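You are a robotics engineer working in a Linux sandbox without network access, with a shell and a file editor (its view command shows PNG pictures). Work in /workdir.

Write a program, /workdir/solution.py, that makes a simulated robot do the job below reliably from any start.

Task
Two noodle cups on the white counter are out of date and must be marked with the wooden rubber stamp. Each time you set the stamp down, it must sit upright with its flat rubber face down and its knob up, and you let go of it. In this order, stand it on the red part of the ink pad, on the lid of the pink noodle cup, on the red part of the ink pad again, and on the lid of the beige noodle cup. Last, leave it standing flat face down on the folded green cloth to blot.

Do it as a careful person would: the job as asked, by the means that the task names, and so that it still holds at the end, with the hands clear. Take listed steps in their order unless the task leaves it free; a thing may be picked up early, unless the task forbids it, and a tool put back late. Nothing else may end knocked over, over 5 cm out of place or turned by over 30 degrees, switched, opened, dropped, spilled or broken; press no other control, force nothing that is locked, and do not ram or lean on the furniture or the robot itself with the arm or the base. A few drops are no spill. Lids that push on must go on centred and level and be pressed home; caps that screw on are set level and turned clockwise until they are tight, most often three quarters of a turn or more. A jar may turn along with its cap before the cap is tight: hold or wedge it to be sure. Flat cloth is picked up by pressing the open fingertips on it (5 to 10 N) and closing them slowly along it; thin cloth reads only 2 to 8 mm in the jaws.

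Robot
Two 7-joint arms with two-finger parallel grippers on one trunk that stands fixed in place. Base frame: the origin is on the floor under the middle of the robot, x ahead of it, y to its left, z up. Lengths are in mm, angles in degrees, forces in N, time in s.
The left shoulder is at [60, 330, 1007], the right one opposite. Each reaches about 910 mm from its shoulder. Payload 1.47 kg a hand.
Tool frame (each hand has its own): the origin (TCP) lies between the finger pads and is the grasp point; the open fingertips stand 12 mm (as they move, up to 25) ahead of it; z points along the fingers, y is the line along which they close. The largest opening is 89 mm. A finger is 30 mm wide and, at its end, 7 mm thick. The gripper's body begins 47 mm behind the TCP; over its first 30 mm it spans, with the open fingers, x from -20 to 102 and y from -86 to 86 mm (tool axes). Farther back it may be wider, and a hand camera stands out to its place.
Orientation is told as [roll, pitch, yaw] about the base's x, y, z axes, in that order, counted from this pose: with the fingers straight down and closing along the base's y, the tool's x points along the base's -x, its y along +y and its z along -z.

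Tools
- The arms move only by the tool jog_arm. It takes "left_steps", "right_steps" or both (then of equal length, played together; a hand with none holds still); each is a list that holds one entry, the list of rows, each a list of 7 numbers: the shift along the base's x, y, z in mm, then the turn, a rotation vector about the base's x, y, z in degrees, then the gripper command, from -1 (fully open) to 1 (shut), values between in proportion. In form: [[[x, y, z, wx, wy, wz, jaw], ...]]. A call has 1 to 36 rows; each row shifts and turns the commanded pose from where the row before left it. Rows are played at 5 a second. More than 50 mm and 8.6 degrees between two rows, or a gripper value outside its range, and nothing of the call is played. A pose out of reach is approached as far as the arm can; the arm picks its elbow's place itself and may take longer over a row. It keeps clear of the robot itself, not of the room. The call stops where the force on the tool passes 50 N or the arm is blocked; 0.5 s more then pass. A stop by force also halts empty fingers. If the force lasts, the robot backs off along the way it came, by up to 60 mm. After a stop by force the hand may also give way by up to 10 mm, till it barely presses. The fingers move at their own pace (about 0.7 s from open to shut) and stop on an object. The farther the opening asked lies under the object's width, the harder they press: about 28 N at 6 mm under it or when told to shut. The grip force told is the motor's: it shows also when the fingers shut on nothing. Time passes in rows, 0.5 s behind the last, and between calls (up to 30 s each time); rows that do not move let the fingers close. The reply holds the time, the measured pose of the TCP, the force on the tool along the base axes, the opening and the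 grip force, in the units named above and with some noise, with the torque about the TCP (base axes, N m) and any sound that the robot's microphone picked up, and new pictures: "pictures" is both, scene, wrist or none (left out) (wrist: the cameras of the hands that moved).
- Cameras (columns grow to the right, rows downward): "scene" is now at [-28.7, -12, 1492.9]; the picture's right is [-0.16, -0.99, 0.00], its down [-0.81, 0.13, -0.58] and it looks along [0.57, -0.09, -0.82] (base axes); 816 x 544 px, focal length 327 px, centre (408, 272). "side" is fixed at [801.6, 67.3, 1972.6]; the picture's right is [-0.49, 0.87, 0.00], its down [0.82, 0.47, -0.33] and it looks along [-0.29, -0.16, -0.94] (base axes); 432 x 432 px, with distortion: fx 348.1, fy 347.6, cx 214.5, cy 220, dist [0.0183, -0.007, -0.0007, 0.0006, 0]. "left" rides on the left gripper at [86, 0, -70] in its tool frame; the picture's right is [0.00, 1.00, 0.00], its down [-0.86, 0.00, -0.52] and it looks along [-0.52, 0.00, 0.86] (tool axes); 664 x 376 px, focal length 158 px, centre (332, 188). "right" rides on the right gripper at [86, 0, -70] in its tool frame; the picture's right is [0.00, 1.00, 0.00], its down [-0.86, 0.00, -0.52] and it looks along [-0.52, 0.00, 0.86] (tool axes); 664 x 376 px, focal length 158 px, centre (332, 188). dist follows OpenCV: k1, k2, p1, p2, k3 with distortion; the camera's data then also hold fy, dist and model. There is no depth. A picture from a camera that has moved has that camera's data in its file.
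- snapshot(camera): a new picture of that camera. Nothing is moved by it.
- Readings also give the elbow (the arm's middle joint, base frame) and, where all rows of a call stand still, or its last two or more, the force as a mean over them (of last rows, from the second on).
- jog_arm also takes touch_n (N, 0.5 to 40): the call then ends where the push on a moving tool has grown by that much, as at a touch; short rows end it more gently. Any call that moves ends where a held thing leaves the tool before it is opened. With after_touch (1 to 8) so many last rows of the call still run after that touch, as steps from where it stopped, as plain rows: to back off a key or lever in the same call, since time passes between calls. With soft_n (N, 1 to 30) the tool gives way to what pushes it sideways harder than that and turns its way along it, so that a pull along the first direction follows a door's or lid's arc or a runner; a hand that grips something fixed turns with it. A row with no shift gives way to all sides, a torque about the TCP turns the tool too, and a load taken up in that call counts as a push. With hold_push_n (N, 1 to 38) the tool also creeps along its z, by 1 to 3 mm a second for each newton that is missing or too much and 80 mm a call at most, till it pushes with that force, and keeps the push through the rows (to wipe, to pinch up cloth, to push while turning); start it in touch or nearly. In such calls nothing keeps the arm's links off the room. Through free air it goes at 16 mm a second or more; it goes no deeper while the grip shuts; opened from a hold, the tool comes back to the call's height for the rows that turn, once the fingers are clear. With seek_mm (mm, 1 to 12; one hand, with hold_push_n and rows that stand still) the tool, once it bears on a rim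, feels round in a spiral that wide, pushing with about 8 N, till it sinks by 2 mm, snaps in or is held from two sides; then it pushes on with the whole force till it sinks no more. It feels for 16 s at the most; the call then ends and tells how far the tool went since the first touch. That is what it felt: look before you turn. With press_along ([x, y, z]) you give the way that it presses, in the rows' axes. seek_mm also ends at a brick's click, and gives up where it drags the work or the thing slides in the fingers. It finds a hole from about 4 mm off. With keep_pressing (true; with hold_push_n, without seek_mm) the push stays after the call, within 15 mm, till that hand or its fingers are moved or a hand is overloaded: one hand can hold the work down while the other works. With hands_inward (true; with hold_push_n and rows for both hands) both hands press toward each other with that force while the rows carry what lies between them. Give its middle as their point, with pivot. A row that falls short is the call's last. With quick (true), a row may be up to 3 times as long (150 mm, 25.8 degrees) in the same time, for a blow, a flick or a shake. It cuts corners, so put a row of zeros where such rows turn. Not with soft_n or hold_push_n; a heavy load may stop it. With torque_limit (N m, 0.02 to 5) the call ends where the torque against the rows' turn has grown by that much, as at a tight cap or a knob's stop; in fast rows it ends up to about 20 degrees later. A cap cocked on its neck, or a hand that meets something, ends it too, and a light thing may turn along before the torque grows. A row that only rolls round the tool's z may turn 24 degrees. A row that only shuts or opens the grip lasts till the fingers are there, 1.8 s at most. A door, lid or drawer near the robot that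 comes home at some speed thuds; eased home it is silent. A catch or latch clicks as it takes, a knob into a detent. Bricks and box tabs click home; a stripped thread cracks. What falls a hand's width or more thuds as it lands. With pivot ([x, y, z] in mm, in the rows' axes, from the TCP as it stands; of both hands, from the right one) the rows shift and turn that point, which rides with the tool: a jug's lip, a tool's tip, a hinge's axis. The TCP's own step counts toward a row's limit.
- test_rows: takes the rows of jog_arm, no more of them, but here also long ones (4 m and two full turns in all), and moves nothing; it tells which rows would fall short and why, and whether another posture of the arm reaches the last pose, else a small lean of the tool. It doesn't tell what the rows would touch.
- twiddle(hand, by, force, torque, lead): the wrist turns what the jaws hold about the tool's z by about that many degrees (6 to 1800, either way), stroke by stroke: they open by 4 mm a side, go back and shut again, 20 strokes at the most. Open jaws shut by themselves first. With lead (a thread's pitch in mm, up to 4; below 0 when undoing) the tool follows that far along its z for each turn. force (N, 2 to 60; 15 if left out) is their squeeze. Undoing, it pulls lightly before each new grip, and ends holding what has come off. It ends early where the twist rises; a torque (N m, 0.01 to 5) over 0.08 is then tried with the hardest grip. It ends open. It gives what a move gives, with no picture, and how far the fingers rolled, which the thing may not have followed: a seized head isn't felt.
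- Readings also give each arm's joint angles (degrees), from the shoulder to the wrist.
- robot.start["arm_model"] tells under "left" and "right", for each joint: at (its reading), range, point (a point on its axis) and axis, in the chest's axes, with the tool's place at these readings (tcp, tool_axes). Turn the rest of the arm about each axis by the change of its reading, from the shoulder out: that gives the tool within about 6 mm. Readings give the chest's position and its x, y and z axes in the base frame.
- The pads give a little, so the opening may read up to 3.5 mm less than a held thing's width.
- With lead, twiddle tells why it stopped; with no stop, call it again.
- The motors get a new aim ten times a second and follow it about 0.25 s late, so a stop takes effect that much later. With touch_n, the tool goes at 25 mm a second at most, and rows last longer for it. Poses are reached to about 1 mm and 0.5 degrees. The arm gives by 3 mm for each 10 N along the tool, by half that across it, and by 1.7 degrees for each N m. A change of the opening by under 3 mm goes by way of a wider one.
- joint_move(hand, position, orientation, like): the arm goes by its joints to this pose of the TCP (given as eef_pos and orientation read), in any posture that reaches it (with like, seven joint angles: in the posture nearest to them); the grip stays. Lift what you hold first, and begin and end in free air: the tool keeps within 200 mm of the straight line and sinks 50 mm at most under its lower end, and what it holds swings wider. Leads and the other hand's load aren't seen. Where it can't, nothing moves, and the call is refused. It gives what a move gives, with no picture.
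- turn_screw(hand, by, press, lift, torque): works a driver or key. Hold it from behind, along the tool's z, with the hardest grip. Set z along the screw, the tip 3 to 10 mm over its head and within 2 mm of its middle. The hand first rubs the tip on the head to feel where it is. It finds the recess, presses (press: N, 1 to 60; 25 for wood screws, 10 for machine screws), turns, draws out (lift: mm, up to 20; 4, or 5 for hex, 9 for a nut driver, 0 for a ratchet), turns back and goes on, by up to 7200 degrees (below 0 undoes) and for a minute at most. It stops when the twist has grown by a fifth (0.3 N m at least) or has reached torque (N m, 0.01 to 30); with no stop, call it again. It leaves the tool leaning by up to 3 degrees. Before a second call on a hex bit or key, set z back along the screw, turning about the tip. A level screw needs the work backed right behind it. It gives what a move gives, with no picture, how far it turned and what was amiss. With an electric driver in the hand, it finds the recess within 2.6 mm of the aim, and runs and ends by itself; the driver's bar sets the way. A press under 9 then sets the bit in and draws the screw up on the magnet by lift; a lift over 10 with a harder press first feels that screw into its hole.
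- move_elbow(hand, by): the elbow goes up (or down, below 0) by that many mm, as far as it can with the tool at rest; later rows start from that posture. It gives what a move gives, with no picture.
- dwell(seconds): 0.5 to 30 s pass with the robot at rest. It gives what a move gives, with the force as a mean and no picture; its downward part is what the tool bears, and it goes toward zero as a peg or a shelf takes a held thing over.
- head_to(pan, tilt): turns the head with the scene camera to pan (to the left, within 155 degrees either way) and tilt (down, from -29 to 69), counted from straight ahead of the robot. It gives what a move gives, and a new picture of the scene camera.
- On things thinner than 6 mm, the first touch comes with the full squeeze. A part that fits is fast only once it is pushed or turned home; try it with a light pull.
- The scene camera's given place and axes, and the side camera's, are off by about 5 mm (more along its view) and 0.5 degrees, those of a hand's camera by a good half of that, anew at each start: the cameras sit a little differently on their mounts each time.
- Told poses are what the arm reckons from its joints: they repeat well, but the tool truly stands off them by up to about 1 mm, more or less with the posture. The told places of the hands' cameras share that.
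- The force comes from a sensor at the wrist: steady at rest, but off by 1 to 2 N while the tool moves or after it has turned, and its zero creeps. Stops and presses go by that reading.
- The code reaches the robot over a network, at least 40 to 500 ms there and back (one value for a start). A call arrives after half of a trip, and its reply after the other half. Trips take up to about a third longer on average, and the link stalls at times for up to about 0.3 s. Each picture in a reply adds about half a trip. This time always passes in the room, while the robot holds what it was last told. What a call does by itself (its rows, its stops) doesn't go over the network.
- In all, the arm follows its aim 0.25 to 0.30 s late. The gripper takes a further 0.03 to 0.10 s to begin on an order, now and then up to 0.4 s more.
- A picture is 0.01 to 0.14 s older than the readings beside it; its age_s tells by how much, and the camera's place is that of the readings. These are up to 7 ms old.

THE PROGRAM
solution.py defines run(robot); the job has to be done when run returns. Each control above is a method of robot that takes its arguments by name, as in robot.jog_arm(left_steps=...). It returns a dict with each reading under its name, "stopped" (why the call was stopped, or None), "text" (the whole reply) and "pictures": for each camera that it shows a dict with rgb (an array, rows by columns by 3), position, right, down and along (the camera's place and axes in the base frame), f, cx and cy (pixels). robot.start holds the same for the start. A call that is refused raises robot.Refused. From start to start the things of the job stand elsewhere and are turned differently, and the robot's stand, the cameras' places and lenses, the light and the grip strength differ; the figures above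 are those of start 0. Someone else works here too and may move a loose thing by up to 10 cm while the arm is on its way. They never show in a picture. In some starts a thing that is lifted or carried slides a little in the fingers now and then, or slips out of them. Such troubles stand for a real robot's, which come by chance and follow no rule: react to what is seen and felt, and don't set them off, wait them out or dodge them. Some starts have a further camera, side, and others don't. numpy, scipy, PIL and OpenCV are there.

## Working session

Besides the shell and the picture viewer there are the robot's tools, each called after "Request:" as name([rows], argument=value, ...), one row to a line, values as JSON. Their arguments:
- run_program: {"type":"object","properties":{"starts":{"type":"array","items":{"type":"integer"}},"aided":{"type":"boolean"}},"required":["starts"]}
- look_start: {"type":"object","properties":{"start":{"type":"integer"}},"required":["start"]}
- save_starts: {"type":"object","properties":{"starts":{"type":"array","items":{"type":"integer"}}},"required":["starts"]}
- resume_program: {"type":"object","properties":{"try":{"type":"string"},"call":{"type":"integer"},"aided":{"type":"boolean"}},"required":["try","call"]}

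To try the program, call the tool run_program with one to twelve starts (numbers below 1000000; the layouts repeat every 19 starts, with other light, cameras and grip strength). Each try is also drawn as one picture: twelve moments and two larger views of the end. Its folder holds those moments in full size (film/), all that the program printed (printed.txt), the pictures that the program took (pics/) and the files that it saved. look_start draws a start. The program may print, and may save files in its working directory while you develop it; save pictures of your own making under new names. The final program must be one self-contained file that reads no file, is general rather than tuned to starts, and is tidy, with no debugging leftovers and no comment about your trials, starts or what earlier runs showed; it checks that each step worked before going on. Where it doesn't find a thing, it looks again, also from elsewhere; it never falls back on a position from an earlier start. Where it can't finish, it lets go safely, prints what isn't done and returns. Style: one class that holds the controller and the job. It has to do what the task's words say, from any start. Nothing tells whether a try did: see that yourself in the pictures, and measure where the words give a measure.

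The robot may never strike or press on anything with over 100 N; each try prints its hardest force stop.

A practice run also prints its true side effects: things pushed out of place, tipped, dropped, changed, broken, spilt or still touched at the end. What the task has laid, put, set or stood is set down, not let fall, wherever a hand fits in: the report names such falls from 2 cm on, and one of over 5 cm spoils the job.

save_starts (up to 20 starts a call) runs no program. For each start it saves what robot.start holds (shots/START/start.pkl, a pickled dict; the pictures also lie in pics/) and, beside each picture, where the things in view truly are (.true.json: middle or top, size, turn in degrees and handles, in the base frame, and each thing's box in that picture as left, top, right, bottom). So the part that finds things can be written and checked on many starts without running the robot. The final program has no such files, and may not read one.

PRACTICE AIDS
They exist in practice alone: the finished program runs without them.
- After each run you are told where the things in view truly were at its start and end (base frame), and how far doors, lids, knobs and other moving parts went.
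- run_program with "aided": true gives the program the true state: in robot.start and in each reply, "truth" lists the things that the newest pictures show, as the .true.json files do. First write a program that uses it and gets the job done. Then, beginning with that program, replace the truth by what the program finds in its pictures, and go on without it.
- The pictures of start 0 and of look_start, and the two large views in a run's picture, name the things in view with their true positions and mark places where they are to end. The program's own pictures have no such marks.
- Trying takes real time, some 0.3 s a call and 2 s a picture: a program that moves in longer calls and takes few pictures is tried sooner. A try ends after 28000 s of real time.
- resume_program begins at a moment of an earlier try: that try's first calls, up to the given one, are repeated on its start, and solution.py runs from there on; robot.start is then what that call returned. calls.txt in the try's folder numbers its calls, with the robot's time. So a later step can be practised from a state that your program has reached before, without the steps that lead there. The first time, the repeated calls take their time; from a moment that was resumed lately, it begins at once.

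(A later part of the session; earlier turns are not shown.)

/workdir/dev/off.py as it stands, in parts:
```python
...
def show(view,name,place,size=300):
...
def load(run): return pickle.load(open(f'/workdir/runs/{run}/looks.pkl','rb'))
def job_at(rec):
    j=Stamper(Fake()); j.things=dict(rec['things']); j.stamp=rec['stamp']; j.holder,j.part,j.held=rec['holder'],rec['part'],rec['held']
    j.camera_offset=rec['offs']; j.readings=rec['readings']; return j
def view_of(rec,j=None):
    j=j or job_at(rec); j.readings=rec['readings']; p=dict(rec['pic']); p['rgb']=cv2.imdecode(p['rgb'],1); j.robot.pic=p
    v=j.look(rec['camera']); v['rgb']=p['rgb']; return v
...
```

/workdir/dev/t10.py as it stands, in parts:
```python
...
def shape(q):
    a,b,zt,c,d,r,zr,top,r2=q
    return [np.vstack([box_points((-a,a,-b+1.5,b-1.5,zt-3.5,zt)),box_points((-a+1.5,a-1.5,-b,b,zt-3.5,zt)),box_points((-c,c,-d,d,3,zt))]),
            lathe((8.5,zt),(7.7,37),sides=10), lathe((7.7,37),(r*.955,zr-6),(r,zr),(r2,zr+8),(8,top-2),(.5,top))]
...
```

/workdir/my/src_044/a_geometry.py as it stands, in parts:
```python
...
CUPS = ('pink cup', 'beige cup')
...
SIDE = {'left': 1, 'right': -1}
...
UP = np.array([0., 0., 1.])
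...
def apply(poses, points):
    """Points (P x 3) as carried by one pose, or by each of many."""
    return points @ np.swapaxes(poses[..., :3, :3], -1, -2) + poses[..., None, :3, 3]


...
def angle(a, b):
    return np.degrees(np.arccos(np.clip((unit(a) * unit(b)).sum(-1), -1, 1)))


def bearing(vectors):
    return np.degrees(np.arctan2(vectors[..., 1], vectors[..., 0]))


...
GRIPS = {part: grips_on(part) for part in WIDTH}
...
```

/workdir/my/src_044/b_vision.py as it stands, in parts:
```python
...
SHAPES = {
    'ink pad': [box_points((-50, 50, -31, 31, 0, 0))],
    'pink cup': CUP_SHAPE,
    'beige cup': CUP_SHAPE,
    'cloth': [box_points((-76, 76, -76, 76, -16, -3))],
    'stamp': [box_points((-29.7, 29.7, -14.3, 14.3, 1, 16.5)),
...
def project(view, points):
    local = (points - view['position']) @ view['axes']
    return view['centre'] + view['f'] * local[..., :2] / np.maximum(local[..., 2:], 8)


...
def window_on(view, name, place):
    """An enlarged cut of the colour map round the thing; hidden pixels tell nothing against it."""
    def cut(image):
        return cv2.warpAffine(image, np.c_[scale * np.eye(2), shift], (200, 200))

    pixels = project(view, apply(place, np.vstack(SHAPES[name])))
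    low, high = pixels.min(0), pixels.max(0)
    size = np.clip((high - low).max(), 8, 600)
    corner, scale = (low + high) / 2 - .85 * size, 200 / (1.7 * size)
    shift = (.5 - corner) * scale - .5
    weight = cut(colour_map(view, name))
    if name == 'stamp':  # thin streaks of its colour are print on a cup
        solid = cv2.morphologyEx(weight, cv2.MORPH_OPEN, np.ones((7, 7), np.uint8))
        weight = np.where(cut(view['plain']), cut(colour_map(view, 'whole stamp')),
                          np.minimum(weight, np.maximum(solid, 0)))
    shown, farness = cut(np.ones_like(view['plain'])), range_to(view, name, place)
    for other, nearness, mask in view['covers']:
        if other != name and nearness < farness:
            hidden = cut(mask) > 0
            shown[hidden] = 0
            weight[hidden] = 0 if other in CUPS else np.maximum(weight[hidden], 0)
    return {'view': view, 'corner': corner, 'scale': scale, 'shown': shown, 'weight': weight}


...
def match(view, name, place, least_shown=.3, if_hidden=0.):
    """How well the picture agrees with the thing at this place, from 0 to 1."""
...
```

```bash
cd /workdir && sed -n 400,800p src/c_job.py
```

```text
                if agreement > .55 and fresh and len(tried) < 2:
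                    if self.inspect(place):
                        return
                    tried.append(place)
            rejected += tried
        raise LookupError('the stamp is not to be found within reach')

    def inspect(self, place):
        """Looks at a place from two sides, then closer if in doubt; tells if the stamp is there."""
        agreement = 0
        for _ in range(2):
            point, views = apply(place, MIDDLE[None])[0], []
            for _ in range(2):
                hand = self.move_to_view(point, views)
                views += [self.look(hand)] if hand else []
            if views:
                agreement, place = stamp_near(views, self.things, point)
            if agreement < .5 or (agreement > .82 and angle(place[:3, 2], UP) < 1):
                break
            self.stamp = place  # with its place known, the hand may come lower
        self.stamp = place if agreement > GOOD_MATCH else None
        return self.stamp is not None

    # -------- planning

    def choose_grip(self, target):
        """The hand, the stamp's part and the grip that get the stamp to the target most easily."""
        picks = {(hand, part): self.picks(hand, part) for hand in SIDE for part in GRIPS}
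        for to, plans in product((target, 'counter'), (self.direct_plans, self.handover_plans)):
            options = plans(picks, to)
            for index in best_first(np.array([option[0] for option in options])):
                _, hand, part, grip, end = options[index]
                self.park(OTHER[hand])
                tool = self.stamp @ grip
                way = self.route(hand, self.over_stamp(tool, part)) + [tool]
                if self.can_follow(hand, way + self.route(hand, end, tool, (part, inv(grip)))):
                    return hand, part, grip
        return None

    def choose_pull(self):
        """A way to draw the resting stamp toward open space: hand, tool pose and shift."""
        pulls = np.array([turn(z=way) @ [length, 0, 0]
                          for way in range(0, 360, 15) for length in (40, 75)])
        swept = apply(self.stamp, STAMP_POINTS) + np.multiply.outer((.3, .6, 1), pulls)[:, :, None]
        into_pad = np.maximum(-self.gap_to('ink pad', swept).min(-1), 0)
        pull = pulls[(self.crowding(swept.mean(2)) + 6 * into_pad).sum(0).argmin()]
        tools = pointing_at(upper_side(self.stamp))
        ways = np.array([shifted(tools, part * pull) for part in (0, .5, 1)])
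        free, roomy = (self.clearance(ways, SHUT_BALLS, margin=margin, tapered=True).min(0) > 0
                       for margin in (0, 8))
        free &= self.clearance(backed(tools, 50), SHUT_BALLS) > 0
        costs = np.array([strain(hand, tools) + 3 * ~roomy for hand in SIDE])
        for index in best_first(np.where(free, costs, np.inf)):
            hand, tool = list(SIDE)[index // len(tools)], tools[index % len(tools)]
            self.park(OTHER[hand])
            way = self.route(hand, backed(tool, 50)) + [tool, shifted(tool, pull)]
            if self.can_follow(hand, way):
                return hand, tool, pull
        raise RuntimeError('no hand can get at the stamp')

    def way_from_rims(self):
        """The shift that takes hand and stamp out from under the overhanging rim of a cup."""
        points = apply(self.tool(self.holder), load_balls(self.part, self.held)[:, :3])
        points, shift = points[points[:, 2] < LID - 15], np.zeros(3)
        for cup in self.places_of(*CUPS).values() if len(points) else ():
            nearest = min((points - cup[:3, 3]) * [1, 1, 0], key=norm)
            shift += unit(nearest) * max(82 - norm(nearest), 0)
        return shift

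    def picks(self, hand, part):
        """The grips that can take the stamp where it rests, and their costs."""
        grips, costs = GRIPS[part]
        tools = self.stamp @ grips
        lift = np.maximum(-self.clearance(tools, BALLS[part], tapered=True), 0)
        tools = raised(tools, lift)
        entries = self.entry(tools, BALLS[part])
        for poses, margin, penalty in ((tools, 9, 2), (tools, 4, 6), (entries, 4, np.inf)):
            tight = self.clearance(poses, BALLS[part], margin=margin) < -1
            costs = costs + np.where(tight, penalty, 0)
        upright = self.stamp[2, 2] > .9
        costs += strain(hand, tools, LID + (95 if upright else 50)) + lift / 5
        costs += 2 if self.is_parked(hand) else (twist(tools, self.tool(hand)) / 120) ** 2
        level = np.abs(tools[:, 2, 1]) < .55
        usable = np.isfinite(costs) & level & (lift < (1 if upright else 9))
        return inv(self.stamp) @ tools[usable], costs[usable]

    def direct_plans(self, picks, target):
        options = []
        for (hand, part), (grips, costs) in picks.items():
            placings = self.placings(hand, part, grips, target)
            for grip, cost, ends, more in zip(grips, costs, *placings):
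                options.append((cost + more.min(), hand, part, grip, ends[more.argmin()]))
        return options

    def handover_plans(self, picks, target):
        options = []
        for (hand, part), (grips, costs) in picks.items():
            handovers = self.handovers(hand, part, grips, costs, target, margin=5)
            for cost, grip, meeting, _ in islice(handovers, 12):
                options.append((cost, hand, part, grip, meeting @ grip))
        return options

    def handovers(self, giver, part, grips, costs, target, margin):
        """Ways to pass the stamp on, best first: cost, first grip, stamp's pose, second grip."""
        taker, next_part = OTHER[giver], NEXT_PART[part]
        takes, later = GRIPS[next_part]
        placing = self.placings(taker, next_part, takes, target)[1].min(1)
        if target == 'counter' and next_part != 'knob':  # it can be handed back by the knob
            placing = np.minimum(placing, 30)
        later = later + placing
        takes, later = takes[np.isfinite(later)], later[np.isfinite(later)]
        meetings = np.array([pose((self.middle_x(), y, LID + 85) - axes @ MIDDLE, axes)
                             for y in (-110, -20, 70) for axes in PASSING])
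        giving = costs[:, None] + strain(giver, meetings @ grips[:, None])
        taking = later[:, None] + strain(taker, meetings @ takes[:, None])
        taking += 4 * (1 - meetings[:, 2, 2])
        least = np.array([(row + taking).min(1) for row in giving])
        for index in np.argsort(least, axis=None)[:min(np.isfinite(least).sum(), 3000)]:
            first, second = np.unravel_index(index, least.shape)
            pair = {part: grips[first], next_part: takes[second]}
            if hands_fit(pair, margin):
                meeting = meetings[(giving[first] + taking[second]).argmin()]
                room = min(self.clearance(meeting @ pair[p], BALLS[p], LID + 22) for p in pair)
                meeting = raised(meeting, max(-room, -20))
                yield least[first, second], grips[first], meeting, takes[second]

    def choose_spot(self, target):
        """Where on the target, in its frame, the held stamp is best stood; None if nowhere."""
        hand = self.holder
        (tools,), (costs,) = self.placings(hand, self.part, inv(self.held)[None], target, slack=3)
        for index in best_first(costs + (twist(tools, self.tool(hand)) / 120) ** 2, 8):
            if self.can_follow(hand, self.route(hand, tools[index])):
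                return inv(self.things.get(target, np.eye(4))) @ tools[index] @ self.held
        return None

    def placings(self, hand, part, grips, target, slack=0):
        """For each grip, the tool poses that stand the stamp on the target, and their costs.

        Slack (mm) eases the limits for a stamp in hand, which never sits quite as planned.
        """
        spots, costs = self.spots(hand, target, slack)
        tools = spots @ grips[:, None]
        costs = costs + strain(hand, tools)
        fair = costs < costs.min(1, keepdims=True) + 10
        for margin, penalty in ((11, 3), (4 - slack, np.inf)):
            tight = self.clearance(tools[fair], BALLS[part], margin=margin) < -slack
            costs[fair] += np.where(tight, penalty, 0)
        return tools, np.where(fair, costs, np.inf)

    def spots(self, hand, target, slack):
        """Poses of the stamp standing on the target, and their costs."""
        if target == 'ink pad':
            options = [(self.things[target] @ pose(rotation=turn(z=half + skew)), (skew / 12) ** 2)
                       for half in (0, 180) for skew in (0, -8, 8, -16, 16)]
        elif target == 'counter':
            points, costs = self.open_places()
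            options = [(pose(points[index], turn(z=yaw)), costs[index])
                       for index in np.argsort(costs)[:3] for yaw in range(0, 360, 20)]
        else:
            middle = self.things[target][:3, 3]
            outward = bearing(middle - SHOULDER[hand])
            inward, leeway = turn(z=outward) @ [-1, 0, 0], 30 if target == 'cloth' else 12
            # Before the long way to the cloth, the block is best left square to the arm.
            square = 3 * (target == STEPS[-2])
            options = [(pose(middle + nearer * inward, turn(z=outward + yaw)),
                        2 * (nearer / leeway) ** 2 + square * np.cos(np.radians(yaw)) ** 2)
                       for nearer in sorted({0, leeway, leeway + 3 * slack})
                       for yaw in range(0, 360, 15)]
        return np.array([spot for spot, _ in options]), np.array([cost for _, cost in options])

    def open_places(self):
        """Points on the counter to put the stamp down at, and their costs."""
        points = np.array([(self.middle_x() + x, y, COUNTER)
                           for x in (-50, 0, 50) for y in range(-300, 301, 60)])
        return points, (points[:, 1] / 150) ** 2 + self.crowding(points)

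    def middle_x(self):
        """A depth that lies well within the counter."""
        return np.mean([place[0, 3] for place in self.things.values()])

    def crowding(self, points):
        """How badly the stamp would be placed at these points: near a thing or an edge."""
        near = sum(np.maximum((88 if name in CUPS else 40) - self.gap_to(name, points), 0)
                   for name in self.things)
        (front, back), x = self.free_strip(), points[..., 0]
        return near + 4 * np.abs(x - np.clip(x, front + 70, back - 50))

    def gap_to(self, name, points):
        """How far points lie beside a thing; the pad's open lid counts with it."""
        places = self.things[name] @ np.array([np.eye(4), PAD_LID][:1 + (name == 'ink pad')])
        return np.min([outside(points, place, FOOTPRINT[name]) for place in places], axis=0)

    def free_strip(self):
        """The depths between which the things show that there is free counter."""
        corners = np.vstack([apply(place, SHAPES[name][0]) for name, place in self.things.items()])
        return corners[:, 0].min(), corners[:, 0].max()

    def clearance(self, tools, balls, floor=COUNTER, margin=4, mind_stamp=False, tapered=False):
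        """How far each tool pose could sink before these balls meet the floor or a thing.

        The space under the rim of a cup counts as free only if tapered is set.
        """
        obstacles = [(place, FOOTPRINT[name], TOP[name]) for name, place in self.things.items()]
        if mind_stamp and self.stamp is not None:
            middle = pose(apply(self.stamp, MIDDLE[None])[0])
            obstacles.append((middle, (0, 0, 60), apply(self.stamp, STAMP_POINTS)[:, 2].max() + 14))
        points, radii = apply(tools, balls[:, :3]), balls[:, 3]
        under = np.full(points.shape[:-1], floor)
        for place, footprint, top in obstacles:
            gap = outside(points, place, footprint) - radii
            if tapered and top == LID:
                gap += .22 * np.maximum(LID - points[..., 2], 0)
            under[(gap < margin) & (under < top)] = top
        return (points[..., 2] - radii - under).min(-1)

    def entry(self, tools, balls):
        """Where the hand can go up and down: at these poses, or behind them if a rim is above."""
        return backed(tools, 60 * (self.clearance(tools, balls, margin=2) < -20))

    def over_stamp(self, tool, part):
        tool = self.entry(tool, BALLS[part])
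        return raised(tool, max(-self.clearance(tool, BALLS[part], mind_stamp=True), 0))

    def lack_of_height(self, hand, tools, load=None, high=True):
        """How far tool poses lie under the height for travel, either far (high) or near."""
        load = load or (hand == self.holder and (self.part, self.held))
        floor = LID + 20 if high else COUNTER + 6
        if load:
            return -self.clearance(tools, load_balls(*load), floor)
        if self.stamp is None and not self.holder:  # it might stand on a lid
            floor = LID + 88
        return -self.clearance(tools, BALLS['knob'], floor, mind_stamp=True)

    def at_safe_height(self, hand, tool):
        return raised(tool, max(self.lack_of_height(hand, tool), 0))

    def route(self, hand, goal, start=None, load=None):
        """Poses that lead up, across and down to the goal, clear of the things."""
        start = self.tool(hand) if start is None else start
        middle = (start[:3, 3] + goal[:3, 3]) / 2
        easy, stops = pose(middle, easy_pose(hand, middle)), [start, goal]
        if twist(start, goal) > 30 and max(twist(start, easy), twist(goal, easy)) > 100:
            stops.insert(1, easy)  # the wrist cannot turn all the way round
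        way = np.vstack([between(a, b) for a, b in zip(stops, stops[1:])])
        far = norm((goal - start)[:2, 3]) > 70
        level = (way[:, 2, 3] + self.lack_of_height(hand, way, load, high=far)).max()
        return [raised(stop, max(level - stop[2, 3], 0)) for stop in stops] + [goal]

    def low_route(self, route):
        """A route for the held stamp, bent and lowered so that a fall would do least harm."""
        way = route[:1]
        for a, b in zip(route, route[1:-1]):
            way += between(a, b, 2 + int(max(distance(a, b) / 22, twist(a, b) / 7)))[1:]
        index = np.arange(len(way))
        waves = np.sin(np.outer((1, 2), np.pi * index / index[-1]))
        bends = np.array(list(product(range(-125, 151, 25), (0, -25, 25, -50, 50)))) @ waves
        ways = np.array([shifted(way, np.outer(bend, (1, 0, 0))) for bend in bends])
        margin = np.minimum(8 + 12 * np.minimum(index, index[::-1]), 44)[:, None]
        room = self.clearance(ways, load_balls(self.part, self.held), TOP['ink pad'], margin)
        ways[..., 2, 3] = maximum_filter1d(ways[..., 2, 3] - room + 14, 3)
        stamps = (ways @ self.held)[..., :3, 3]
        (front, back), x, fall = self.free_strip(), stamps[..., 0], stamps[..., 2] - COUNTER
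        harm = (.15 + fall / 350 + 4 * np.maximum(1 - (x - front) / (1.2 * fall + 80), 0) ** 2
                + np.maximum(x - back + 50, 0) / 30)
        costs = (harm[:, 1:] * distance(ways[:, 1:], ways[:, :-1])).sum(1)
        costs += 5 * strain(self.holder, ways[:, 1:-1]).max(1, initial=0)
        return [*ways[costs.argmin()], route[-1]] if np.isfinite(costs.min()) else route

    # -------- moving

    def tool(self, hand):
        axes = Rotation.from_euler('xyz', self.readings[f'{hand}_orientation'], degrees=True)
        return pose(self.readings[f'{hand}_eef_pos'], axes.as_matrix() @ UNTURNED_TOOL)

    def width(self, hand):
        return self.readings[f'{hand}_gripper_width']

    def is_parked(self, hand):
        return distance(self.tool(hand), PARKED[hand]) < 20

    def rows(self, hand, poses, pace, spin=7.5):
        """Rows that lead through the poses, by at most pace mm and spin degrees each."""
        rows, at = [], self.tool(hand)
        for goal in poses:
            step = step_between(at, goal)
            count = int(np.ceil(max(norm(step[:3]) / pace, norm(step[3:]) / spin) - 1e-4))
            rows += [[*(step / count).tolist(), self.jaw_command(hand)] for _ in range(count)]
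            at = goal
        return rows or [self.still_row(hand)]

    def jaw_command(self, hand):
        return 1 - 2 * self.jaws[hand] / FULL_OPENING

    def still_row(self, hand):
        return [0] * 6 + [self.jaw_command(hand)]

    def can_follow(self, hand, poses):
        try:
            reply = self.robot.test_rows(**{f'{hand}_steps': [self.rows(hand, poses, 150, 35)]})
        except self.robot.Refused:
            return False
        return 'fall short' not in reply['text']

    def play(self, hand, rows, **options):
        """Plays rows and minds the held stamp; gives the reason if they were stopped."""
        for first in range(0, len(rows), 36):
            steps = {f'{hand}_steps': [rows[first:first + 36]]}
            self.readings = self.robot.jog_arm(**steps, **options)
            stopped = self.readings['stopped']
            if self.holder and self.width(self.holder) < WIDTH[self.part] - 8:
                self.readings = self.robot.dwell(seconds=1.5)
                if self.width(self.holder) < 8:
                    self.let_go(self.holder)
                    raise RuntimeError('the stamp slipped out of the fingers')
            if stopped:
                return stopped
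        return None

    def move(self, hand, poses, pace=15, tolerance=8):
        stopped = self.play(hand, self.rows(hand, poses, pace) + [self.still_row(hand)])
        if stopped or distance(self.tool(hand), poses[-1]) > tolerance:
            raise RuntimeError(stopped or f'the {hand} hand did not reach its aim')

    def feel_toward(self, hand, *poses, pace, force):
        """Moves slowly through the poses, or till a touch; tells whether it touched."""
        return bool(self.play(hand, self.rows(hand, poses, pace), touch_n=force))

    def travel(self, hand, goal, tolerance=8):
        if hand != self.holder:
            self.jaws[hand] = OPENING['knob']
        self.move(hand, self.route(hand, goal), 25 if hand == self.holder else 42, tolerance)

    def rise(self, hand):
        """Lifts the hand clear, and draws it in if the arm is too stretched to go on from there."""
        entry = self.entry(self.tool(hand), hand_balls(self.width(hand)))
        top = self.at_safe_height(hand, entry)
        way = [entry, top]
        if np.isinf(strain(hand, top, LID + 150)):
            way.append(shifted(top, 60 * unit((SHOULDER[hand] - top[:3, 3]) * [1, 1, 0])))
        if distance(way[-1], self.tool(hand)) > 2:
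            self.move(hand, way, pace=20, tolerance=40)

    def straighten_wrist(self, hand):
        """A wrist that is bent backward shortens the reach: tips the hand down on the spot."""
        if self.readings[f'{hand}_joint angles'][5] < 0:
            here = self.tool(hand)[:3, 3]
            self.travel(hand, self.at_safe_height(hand, pose(here, easy_pose(hand, here))))

    def park(self, hand):
        if not self.is_parked(hand):
            self.travel(hand, PARKED[hand], tolerance=np.inf)
            self.rest(hand)

    def rest(self, hand):
        """Brings an arm that is in free air to its parking place, in its usual posture."""
        axes = Rotation.from_matrix(PARKED[hand][:3, :3] @ UNTURNED_TOOL)
        try:
            self.readings = self.robot.joint_move(
                hand=hand, position=PARKED[hand][:3, 3].tolist(), like=REST_POSTURE,
                orientation=axes.as_euler('xyz', degrees=True).tolist())
        except self.robot.Refused:
            self.travel(hand, PARKED[hand], tolerance=60)

    def set_jaws(self, hand, opening):
        self.jaws[hand] = opening
        if abs(self.width(hand) - opening) > 3:
            self.play(hand, [self.still_row(hand)])

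    def take_hold(self, hand, part, stamp):
        self.set_jaws(hand, 0)
        if abs(self.width(hand) - WIDTH[part]) > 5:
            self.set_jaws(hand, OPENING[part])
            raise RuntimeError(f'the jaws did not close on the {part}')
        held = inv(self.tool(hand)) @ stamp
        held[1, 3] -= apply(held, HOLD[part][None])[0, 1]  # the jaws centre what they hold
        self.holder, self.part, self.held = hand, part, held
        self.stamp = self.set_on = None
        self.search_radius, self.passes_tried = 400, 0

    def let_go(self, hand):
        self.last_seen, self.holder = self.tool(hand)[:3, 3], None
        self.set_jaws(hand, OPENING[self.part])
        if self.width(hand) < WIDTH[self.part] + 10:
            self.set_jaws(hand, FULL_OPENING)


def run(robot):
    Stamper(robot).run()
```

```bash
cd /workdir && cat dev/off.py build.sh; ls dev; ls runs/045_start6; ls runs/045_start6/pics | head -100
```

```text
import json, sys, types, numpy as np, cv2
sys.path.insert(0,'/workdir/dev')
src=''.join(open(f'/workdir/src/{f}').read() for f in ('a_geometry.py','b_vision.py','c_job.py'))
exec(compile(src,'sol','exec'),globals())
np.set_printoptions(suppress=True,linewidth=200,precision=2)
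CAM=np.array([[0,-.8575,-.5145],[1,0,0],[0,-.5145,.8575]])
def picture(path):
    d=json.load(open(path[:-4]+'.json')); d['rgb']=cv2.imread(path)[...,::-1].copy(); return d
class Fake:
    Refused=KeyError
    def __init__(s): s.start={'pictures':{}}
    def snapshot(s,camera): return {'pictures':{camera:s.pic}}
def job_for(things,offsets={}):
    j=Stamper(Fake()); j.things=dict(things); j.camera_offset.update({k:np.array(v) for k,v in offsets.items()})
    j.tools={h:PARKED[h] for h in SIDE}; j.widths={h:66. for h in SIDE}
    j.tool=lambda h:j.tools[h]; j.width=lambda h:j.widths[h]
    return j
def look(j,path,width=66.):
    cam=path[:-4].split('_')[-1]; p=j.robot.pic=picture(path)
    j.tools={h:PARKED[h] for h in SIDE}
    if cam in SIDE:
        A=np.column_stack([p['right'],p['down'],p['along']]); R=A@CAM.T
        j.tools[cam]=pose(np.array(p['position'])-R@[86,0,-70],R); j.widths[cam]=width
    v=j.look(cam); v['rgb']=p['rgb']; return v
def show(view,name,place,size=300):
    w=window_on(view,name,place); m=outline(w,name,place)
    shift=(.5-w['corner'])*w['scale']-.5; warp=np.array([[w['scale'],0,shift[0]],[0,w['scale'],shift[1]]])
    a=cv2.warpAffine(view['rgb'][...,::-1].copy(),warp,(200,200))
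    b=np.dstack([(1-w['shown'])*120,np.maximum(w['weight'],0)*255,np.maximum(-w['weight'],0)*160]).astype(np.uint8)
    cs,_=cv2.findContours(m,cv2.RETR_LIST,cv2.CHAIN_APPROX_NONE)
    for i in (a,b): cv2.drawContours(i,cs,-1,(255,255,0),1)
    o=np.hstack([a,b]); cv2.putText(o,f'{match(view,name,place):.2f}',(3,15),0,.5,(0,255,255),1)
    return o
from mont import mont
import pickle
def load(run): return pickle.load(open(f'/workdir/runs/{run}/looks.pkl','rb'))
def job_at(rec):
    j=Stamper(Fake()); j.things=dict(rec['things']); j.stamp=rec['stamp']; j.holder,j.part,j.held=rec['holder'],rec['part'],rec['held']
    j.camera_offset=rec['offs']; j.readings=rec['readings']; return j
def view_of(rec,j=None):
    j=j or job_at(rec); j.readings=rec['readings']; p=dict(rec['pic']); p['rgb']=cv2.imdecode(p['rgb'],1); j.robot.pic=p
    v=j.look(rec['camera']); v['rgb']=p['rgb']; return v
exec(open('/workdir/dev/x_drop.py').read().split('def _setup')[0])
true_pose=_true_pose
#!/bin/sh
# ./build.sh -> clean solution.py ; ./build.sh dev [extra.py] -> with harness
cd /workdir
cat src/a_geometry.py src/b_vision.py src/c_job.py > solution.py
if [ "$1" = dev ]; then cat dev/harness.py $2 >> solution.py; fi
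python3 -m py_compile solution.py && wc -l solution.py
base.py
cam.py
colstat.py
data.py
harness.py
mont.py
o1.py
o10.py
o11.py
o12.py
o13.py
o14.py
o15.py
o2.py
o3.py
o4.py
o5.py
o6.py
o7.py
o8.py
o9.py
off.py
p1.py
p2.py
p3.py
p4.py
p5.py
pads.pkl
path.py
sheet.py
t1.py
t10.py
t11.py
t12.py
t13.py
t2.py
t3.py
t4.py
t5.py
t6.py
t7.py
t8.py
t9.py
v1.py
x_drop.py
x_held.py
x_last.py
x_lay.py
x_move.py
x_probe.py
x_pull.py
x_resume.py
calls.txt
film
film.png
looks.pkl
out.txt
pics
printed.txt
solution.py
000_left.json
000_left.png
000_right.json
000_right.png
000_scene.json
000_scene.png
000_side.json
000_side.png
002_left.json
002_left.png
005_right.json
005_right.png
006_scene.json
006_scene.png
007_scene.json
007_scene.png
008_scene.json
008_scene.png
011_right.json
011_right.png
015_right.json
015_right.png
019_right.json
019_right.png
022_right.json
022_right.png
027_scene.json
027_scene.png
030_right.json
030_right.png
032_right.json
032_right.png
035_right.json
035_right.png
037_right.json
037_right.png
041_right.json
041_right.png
044_right.json
044_right.png
048_right.json
048_right.png
051_right.json
051_right.png
056_scene.json
056_scene.png
059_right.json
059_right.png
062_right.json
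062_right.png
064_right.json
064_right.png
067_right.json
067_right.png
069_right.json
069_right.png
074_right.json
074_right.png
078_right.json
078_right.png
081_right.json
081_right.png
085_right.json
085_right.png
089_scene.json
089_scene.png
092_right.json
092_right.png
098_right.json
098_right.png
102_right.json
102_right.png
105_right.json
105_right.png
108_right.json
108_right.png
112_right.json
112_right.png
116_right.json
116_right.png
119_right.json
119_right.png
124_scene.json
124_scene.png
127_right.json
127_right.png
129_right.json
129_right.png
131_right.json
131_right.png
134_right.json
134_right.png
136_right.json
136_right.png
139_right.json
139_right.png
141_right.json
141_right.png
145_right.json
145_right.png
```

```bash
cd /workdir && cat > dev/o16.py <<'EOF'
import sys; sys.path.insert(0,'dev')
from off import *
L=load('045_start6')
print(L[0].keys())
for i,r in enumerate(L):
    if 'ink pad' in r['things']:
        p=r['things']['ink pad']
        print(i,r.get('call'),r['camera'],p[:3,3].round(0),round(float(bearing(p[:,0]))), r['holder'])
EOF
python3 dev/o16.py | head -60; sed -n 1,80p dev/harness.py
```

```text
dict_keys(['things', 'stamp', 'holder', 'part', 'held', 'offs', 'readings', 'n', 'camera', 'pic', 'truth', 'by'])
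1 None scene [ 539. -193.  814.] -97 None
2 None right [ 539. -193.  814.] -97 None
3 None right [ 542. -177.  814.] -97 None
4 None right [ 542. -179.  814.] -98 None
5 None right [ 545. -178.  814.] -97 None
6 None scene [ 545. -178.  814.] -97 right
7 None right [ 545. -178.  814.] -97 right
8 None right [ 545. -178.  814.] -97 right
9 None right [ 545. -178.  814.] -97 right
10 None right [ 544. -179.  814.] -97 right
11 None right [ 544. -179.  814.] -97 right
12 None right [ 543. -178.  814.] -97 None
13 None right [ 543. -179.  814.] -98 None
14 None right [ 542. -179.  814.] -97 None
15 None scene [ 543. -179.  814.] -97 right
16 None right [ 543. -179.  814.] -97 right
17 None right [ 544. -178.  814.] -98 right
18 None right [ 544. -178.  814.] -98 right
19 None right [ 544. -178.  814.] -98 right
20 None right [ 544. -178.  814.] -98 right
21 None right [ 544. -178.  814.] -98 right
22 None right [ 544. -178.  814.] -98 None
23 None right [ 544. -178.  814.] -98 None
24 None right [ 544. -178.  814.] -98 None
25 None scene [ 544. -178.  814.] -98 right
26 None right [ 544. -178.  814.] -98 right
27 None right [ 544. -178.  814.] -98 None
28 None right [ 544. -178.  814.] -98 None
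29 None right [ 542. -178.  814.] -97 None
30 None right [ 542. -179.  814.] -97 None
31 None right [ 544. -179.  814.] -96 None
32 None right [ 542. -179.  814.] -98 None
33 None right [ 544. -180.  814.] -97 None
34 None scene [ 543. -181.  814.] -98 right
35 None right [ 543. -181.  814.] -98 right
36 None right [ 543. -180.  814.] -98 right
37 None right [ 543. -180.  814.] -98 right
38 None right [ 544. -179.  814.] -97 right
39 None right [ 543. -179.  814.] -97 right
40 None right [ 543. -179.  814.] -97 right
41 None right [ 547. -180.  814.] -99 right
42 None right [ 657. -197.  814.] 86 right
43 None right [ 657. -197.  814.] 86 right
44 None right [ 769. -207.  814.] -89 right
45 None right [ 769. -207.  814.] -89 right
46 None scene [ 769. -207.  814.] -89 right
47 None right [ 539. -193.  814.] -98 right
48 None right [ 539. -193.  814.] -98 right
49 None right [ 658. -213.  814.] 82 right
50 None right [ 547. -180.  814.] 83 right
51 None right [ 545. -180.  814.] 83 right
52 None right [ 546. -179.  814.] 82 right
53 None right [ 655. -194.  814.] 91 right
54 None right [ 655. -194.  814.] 91 right
55 None right [ 774. -211.  814.] -92 right
56 None right [ 774. -211.  814.] -92 right
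57 None right [ 774. -211.  814.] -92 right
58 None right [ 774. -211.  814.] -92 right
59 None right [ 774. -211.  814.] -92 right


# ---- development harness (never part of the final file)
import sys as _sys, time as _time, pickle as _pickle, traceback as _tb
class _Proxy:
    def __init__(s, robot):
        s.r = robot; s.start = robot.start; s.Refused = robot.Refused; s.truth = {}; s.n = 0; s.t = 0; s.hook = None; s.log = []
    def __getattr__(s, name):
        f = getattr(s.r, name)
        def call(**kw):
            s.n += 1
            if s.hook:
                kw = s.hook(name, kw) or kw
            try: r = f(**kw)
            except s.Refused as e:
                print('    REFUSED', name, e); raise
            for t in r.get('truth') or []: s.truth[t['name']] = t
            s.t = r.get('time_s', s.t)
            if name == 'test_rows' and 'every row is in reach' not in r['text']: print('    test:', r['text'][:260].replace('\n', ' | '))
            if name != 'test_rows':
                heard = [l for l in r['text'].split('\n') if l.startswith('heard')]
                if heard or (r['stopped'] and 'as much as was asked' not in r['stopped']): print('    !', s.n, heard, r['stopped'])
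            return r
        return call
_N = {'ink pad': 'ink pad', 'pink cup': 'prawn noodle cup', 'beige cup': 'mushroom noodle cup', 'cloth': 'folded cleaning cloth'}
def _wrap(job, px, name):
    f = getattr(job, name)
    def g(*a, **k):
        c = _time.process_time(); n0 = px.n
        r = f(*a, **k)
        args = [x for x in a if isinstance(x, str)]; extra = ''
        if name == 'choose_pull': extra = f'{r[0]} tilt {angle(r[1][:3,2],-UP):.0f} head {bearing(r[1][:3,2]):.0f} at {np.round(r[1][:3,3])} pull {np.round(r[2])}'
        elif name == 'choose_grip' and r:
            t = job.stamp @ r[2]; extra = f'{r[0]} {r[1]} tilt {angle(t[:3,2],-UP):.0f} head {bearing(t[:3,2]):.0f} strain {strain(r[0],t):.1f} cam {t[2,0]:.1f}'
        elif name == 'look':
            extra = ' '.join(x[:4] for x in sorted(r['seen']))
            for n, tn in _N.items():
                t = px.truth.get(tn)
                if t and n in r['seen'] and (n != 'ink pad' or 'top' in t):
                    e = norm(job.things[n][:2, 3] - t.get('top', t.get('centre'))[:2])
                    if e > 8: extra += f' ERR {n} {e:.0f}'
        elif name in ('inspect', 'set_down', 'pass_on'): extra = str(r)
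        elif name == 'choose_spot': extra = 'None' if r is None else str(np.round(r[:2, 3]))
        if name in ('look', 'watch_stamp', 'inspect', 'take_hold', 'touch_down'):
            S = job.tool(job.holder) @ job.held if job.holder else job.stamp
            t = px.truth.get('rubber stamp')
            if S is not None and (name != 'look' or job.holder):
                k = apply(S, HOLD['knob'][None])[0]
                extra += f' | knob {np.round(k)} tilt {angle(S[:3,2],UP):.0f} yaw {bearing(S[:,0]):.0f}'
                if t and 'handles' in t and name != 'touch_down': extra += f" err {np.round(k-t['handles'][0])} true tilt {t['tilt']} yaw {t['yaw']}"
        if name in ('take_hold', 'touch_down'):
            h = a[0]; extra += f" w {job.width(h)} F {job.readings[h+'_wrist_force']} j {np.round(job.readings[h+'_joint angles'])}"
        print(f'{px.t:6.1f} #{px.n} {name} {args} {extra} cpu {_time.process_time()-c:.1f}')
        return r
    setattr(job, name, g)
_fit_stamp = fit_stamp
def run(robot):
    real = _sys.stdout; _sys.stdout = open('out.txt', 'w', buffering=1)
    np.set_printoptions(suppress=True, linewidth=200)
    px = _Proxy(robot)
    if 'left' not in robot.start['pictures']:
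        px.start = dict(robot.dwell(seconds=1)); px.start['pictures'] = {h: robot.snapshot(camera=h)['pictures'][h] for h in SIDE}
    job = Stamper(px); gu = job.give_up
    def give_up():
        if _sys.exc_info()[0] in (KeyError, IndexError): _tb.print_exc(file=_sys.stdout)
        gu()
    job.give_up = give_up
    for name in 'look carry watch_stamp inspect choose_pull draw_out choose_grip choose_spot take_hold touch_down set_down pass_on stand_on rest'.split(): _wrap(job, px, name)
    if '_setup' in globals(): _setup(job, px)
    try: job.run()
    except Exception: _tb.print_exc(file=_sys.stdout)
    print('offsets', {h: np.round(o, 1) for h, o in job.camera_offset.items()})
    _sys.stdout = real
    for l in open('out.txt'):
        if l[0].isalpha() and not l.startswith('offsets') and not ('_true_pose' in globals() and 'slipped' in l): print(l.rstrip().replace('On the way to the ', '>')[:110])
```

```bash
cd /workdir && cat > dev/o16.py <<'EOF'
import sys; sys.path.insert(0,'dev')
from off import *
L=load('045_start6')
ims=[]
for i in (41,43,48,52):
    r=L[i]; j=job_at(r); v=view_of(r,j)
    im=v['rgb'][...,::-1].copy()
    for P,c in ((r['things']['ink pad'],(0,255,0)),(j.things['ink pad'],(255,255,0))):
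        px=project(v,apply(P,SHAPES['ink pad'][0]))
        cv2.polylines(im,[cv2.convexHull(px.astype(np.int32))],True,c,1)
    print(i,r['n'],j.things['ink pad'][:3,3],match(v,'ink pad',r['things']['ink pad']),match(v,'ink pad',j.things['ink pad']))
    ims.append(im)
    if i==41: 
        a=np.hstack([show(v,'ink pad',r['things']['ink pad']),show(v,'ink pad',j.things['ink pad'])])
top=np.vstack([np.hstack(ims[:2]),np.hstack(ims[2:])])
b=np.zeros((200,top.shape[1],3),np.uint8); b[:,:800]=a
cv2.imwrite('my/a.png',np.vstack([top,b]))
EOF
python3 dev/o16.py
```

```text
41 121 [ 656.94 -197.33  814.  ] 0.49080753326416016 0.8250370621681213
43 127 [ 769.31 -206.97  814.  ] 0.0 0.8580034971237183
48 137 [ 657.6  -212.81  814.  ] 0.24601951241493225 0.7921268343925476
52 147 [ 654.6  -194.02  814.  ] 0.548322319984436 0.8246039748191833
```

View /workdir/my/a.png

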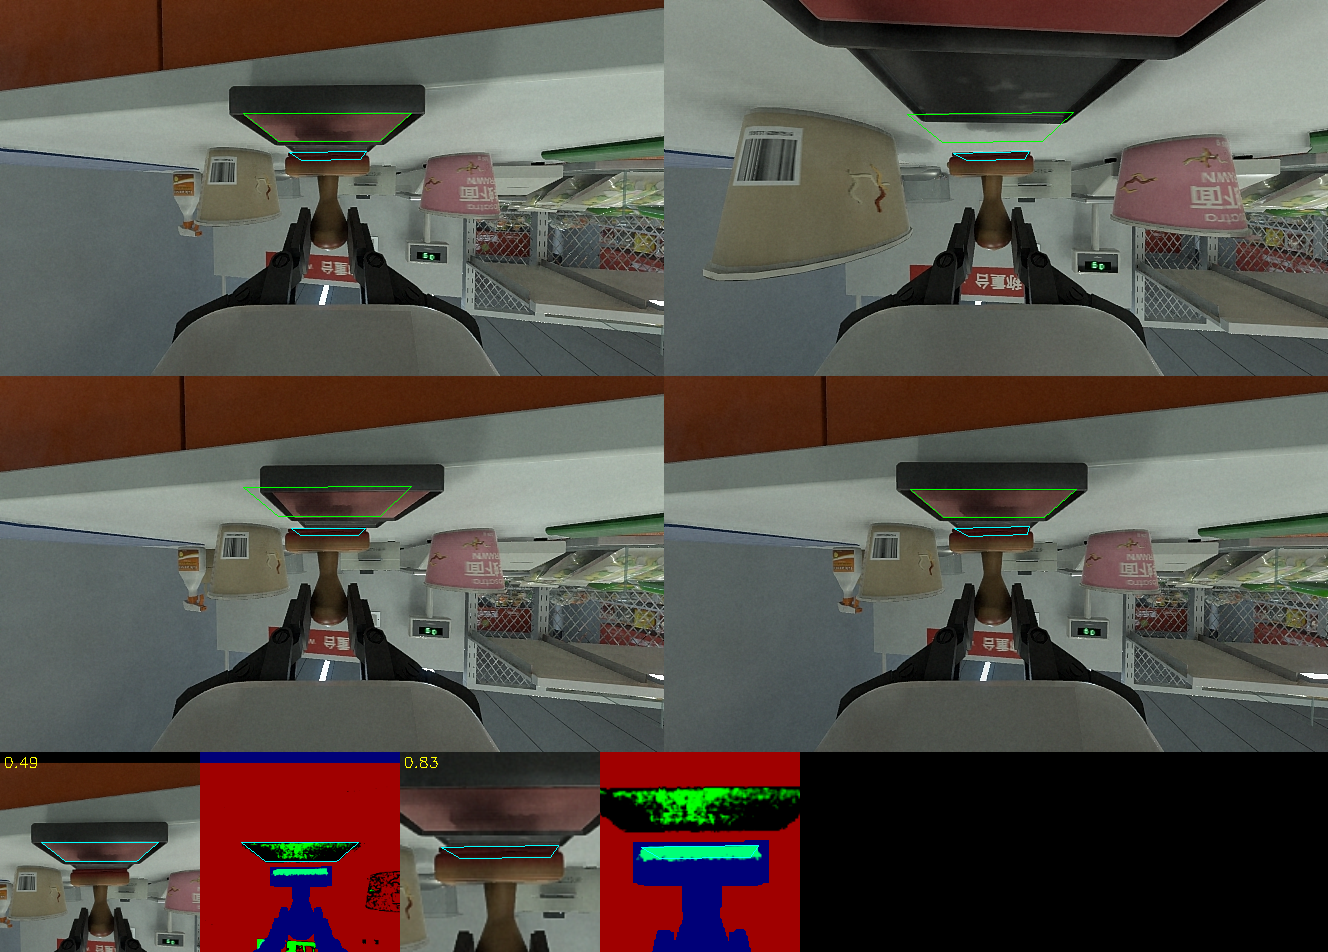

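```bash
cd /workdir && python3 - <<'EOF'
import re
p='src/b_vision.py'; s=open(p).read()
s=s.replace("weight[hidden] = 0 if other in CUPS else np.maximum(weight[hidden], 0)","weight[hidden] = np.maximum(weight[hidden], 0) if other in SIDE else 0")
open(p,'w').write(s)
EOF
python3 dev/o16.py; grep -n "FOUND\|DROP\|choose_grip\|On the way\|Stopped" runs/045_start15/out.txt | cut -c1-200 | head -20
cat > dev/o17.py <<'EOF'
import sys; sys.path.insert(0,'dev')
from off import *
L=load('045_start15')
r=[x for x in L if x['stamp'] is not None][-1]
j=job_at(r)
print({k:(v[:3,3].round(0),round(float(bearing(v[:,0])))) for k,v in j.things.items()}, j.stamp[:3,3], bearing(j.stamp[:,0]))
picks={(h,p):j.picks(h,p) for h in SIDE for p in GRIPS}
for k,(g,c) in picks.items():
    print(k,len(g),[(round(float(angle((j.stamp@x)[:3,2],-UP))),round(float(bearing((j.stamp@x)[:3,2]))),round(float(y),1)) for x,y in sorted(zip(g,c),key=lambda t:t[1])[:6]])
for to in ('ink pad','beige cup','cloth','counter'):
    for f in (j.direct_plans,j.handover_plans):
        o=f(picks,to); print(to,f.__name__,sum(np.isfinite(x[0]) for x in o))
EOF
python3 dev/o17.py
```

```text
41 121 [ 547.13 -179.7   814.  ] 0.49080753326416016 0.49080753326416016
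43 127 [ 656.94 -197.33  814.  ] 0.0 0.0
48 137 [ 539.01 -193.18  814.  ] 0.2848831117153168 0.2848831117153168
52 147 [ 546.13 -179.08  814.  ] 0.5591932535171509 0.5591932535171509
9:  15.1 #14 choose_grip ['ink pad'] left knob tilt 36 head -21 strain 0.1 cam 0.6 cpu 0.4
19:DROP 1 near [ 719.  -17. 1000.] call 29
21:On the way to the ink pad: the stamp slipped out of the fingers.
27:FOUND [722.0, 10.0, 839.0] tilt 0 err [1. 2. 0.] axis err 0 est tilt 0
28:  52.1 #41 choose_grip ['ink pad']  cpu 11.0
30:On the way to the ink pad: no hand could take the stamp where it was.
35:FOUND [722.0, 10.0, 839.0] tilt 0 err [1. 1. 0.] axis err 0 est tilt 0
36:  69.1 #48 choose_grip ['ink pad']  cpu 11.3
38:On the way to the ink pad: no hand could take the stamp where it was.
43:FOUND [722.0, 10.0, 839.0] tilt 0 err [1. 2. 0.] axis err 0 est tilt 0
44:  86.4 #55 choose_grip ['ink pad']  cpu 10.2
46:On the way to the ink pad: no hand could take the stamp where it was.
51:FOUND [722.0, 10.0, 839.0] tilt 0 err [1. 2. 0.] axis err 0 est tilt 0
52: 102.6 #62 choose_grip ['ink pad']  cpu 10.6
54:On the way to the ink pad: no hand could take the stamp where it was.
59:FOUND [722.0, 10.0, 839.0] tilt 0 err [1. 2. 0.] axis err 0 est tilt 0
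60: 119.1 #69 choose_grip ['ink pad']  cpu 10.8
62:Stopped: drill: stuck. Not done: standing the stamp on the ink pad, then the pink cup, then the ink pad, then the beige cup, then the cloth, then the ink pad, then the pink cup, then the ink pad, t
{'pink cup': (array([712.,  94., 912.]), 0), 'beige cup': (array([ 685., -334.,  912.]), 0), 'ink pad': (array([ 699., -122.,  814.]), 13), 'cloth': (array([633., 381., 820.]), 45)} [646.96 206.18 800.  ] 22.937899554402346
('left', 'knob') 114 [(28, -7, 0.0), (28, -22, 0.1), (20, -22, 0.2), (36, -7, 0.3), (36, -22, 0.3), (28, -37, 0.3)]
('left', 'ends') 2 [(45, -67, 8.1), (58, -67, 8.1)]
('left', 'sides') 0 []
('right', 'knob') 12 [(52, 8, 4.4), (44, 8, 5.6), (44, -7, 5.7), (60, 8, 5.7), (52, -7, 5.9), (60, -7, 6.8)]
('right', 'ends') 0 []
('right', 'sides') 0 []
ink pad direct_plans 67
ink pad handover_plans 0
beige cup direct_plans 21
beige cup handover_plans 12
cloth direct_plans 124
cloth handover_plans 12
counter direct_plans 128
counter handover_plans 24
```

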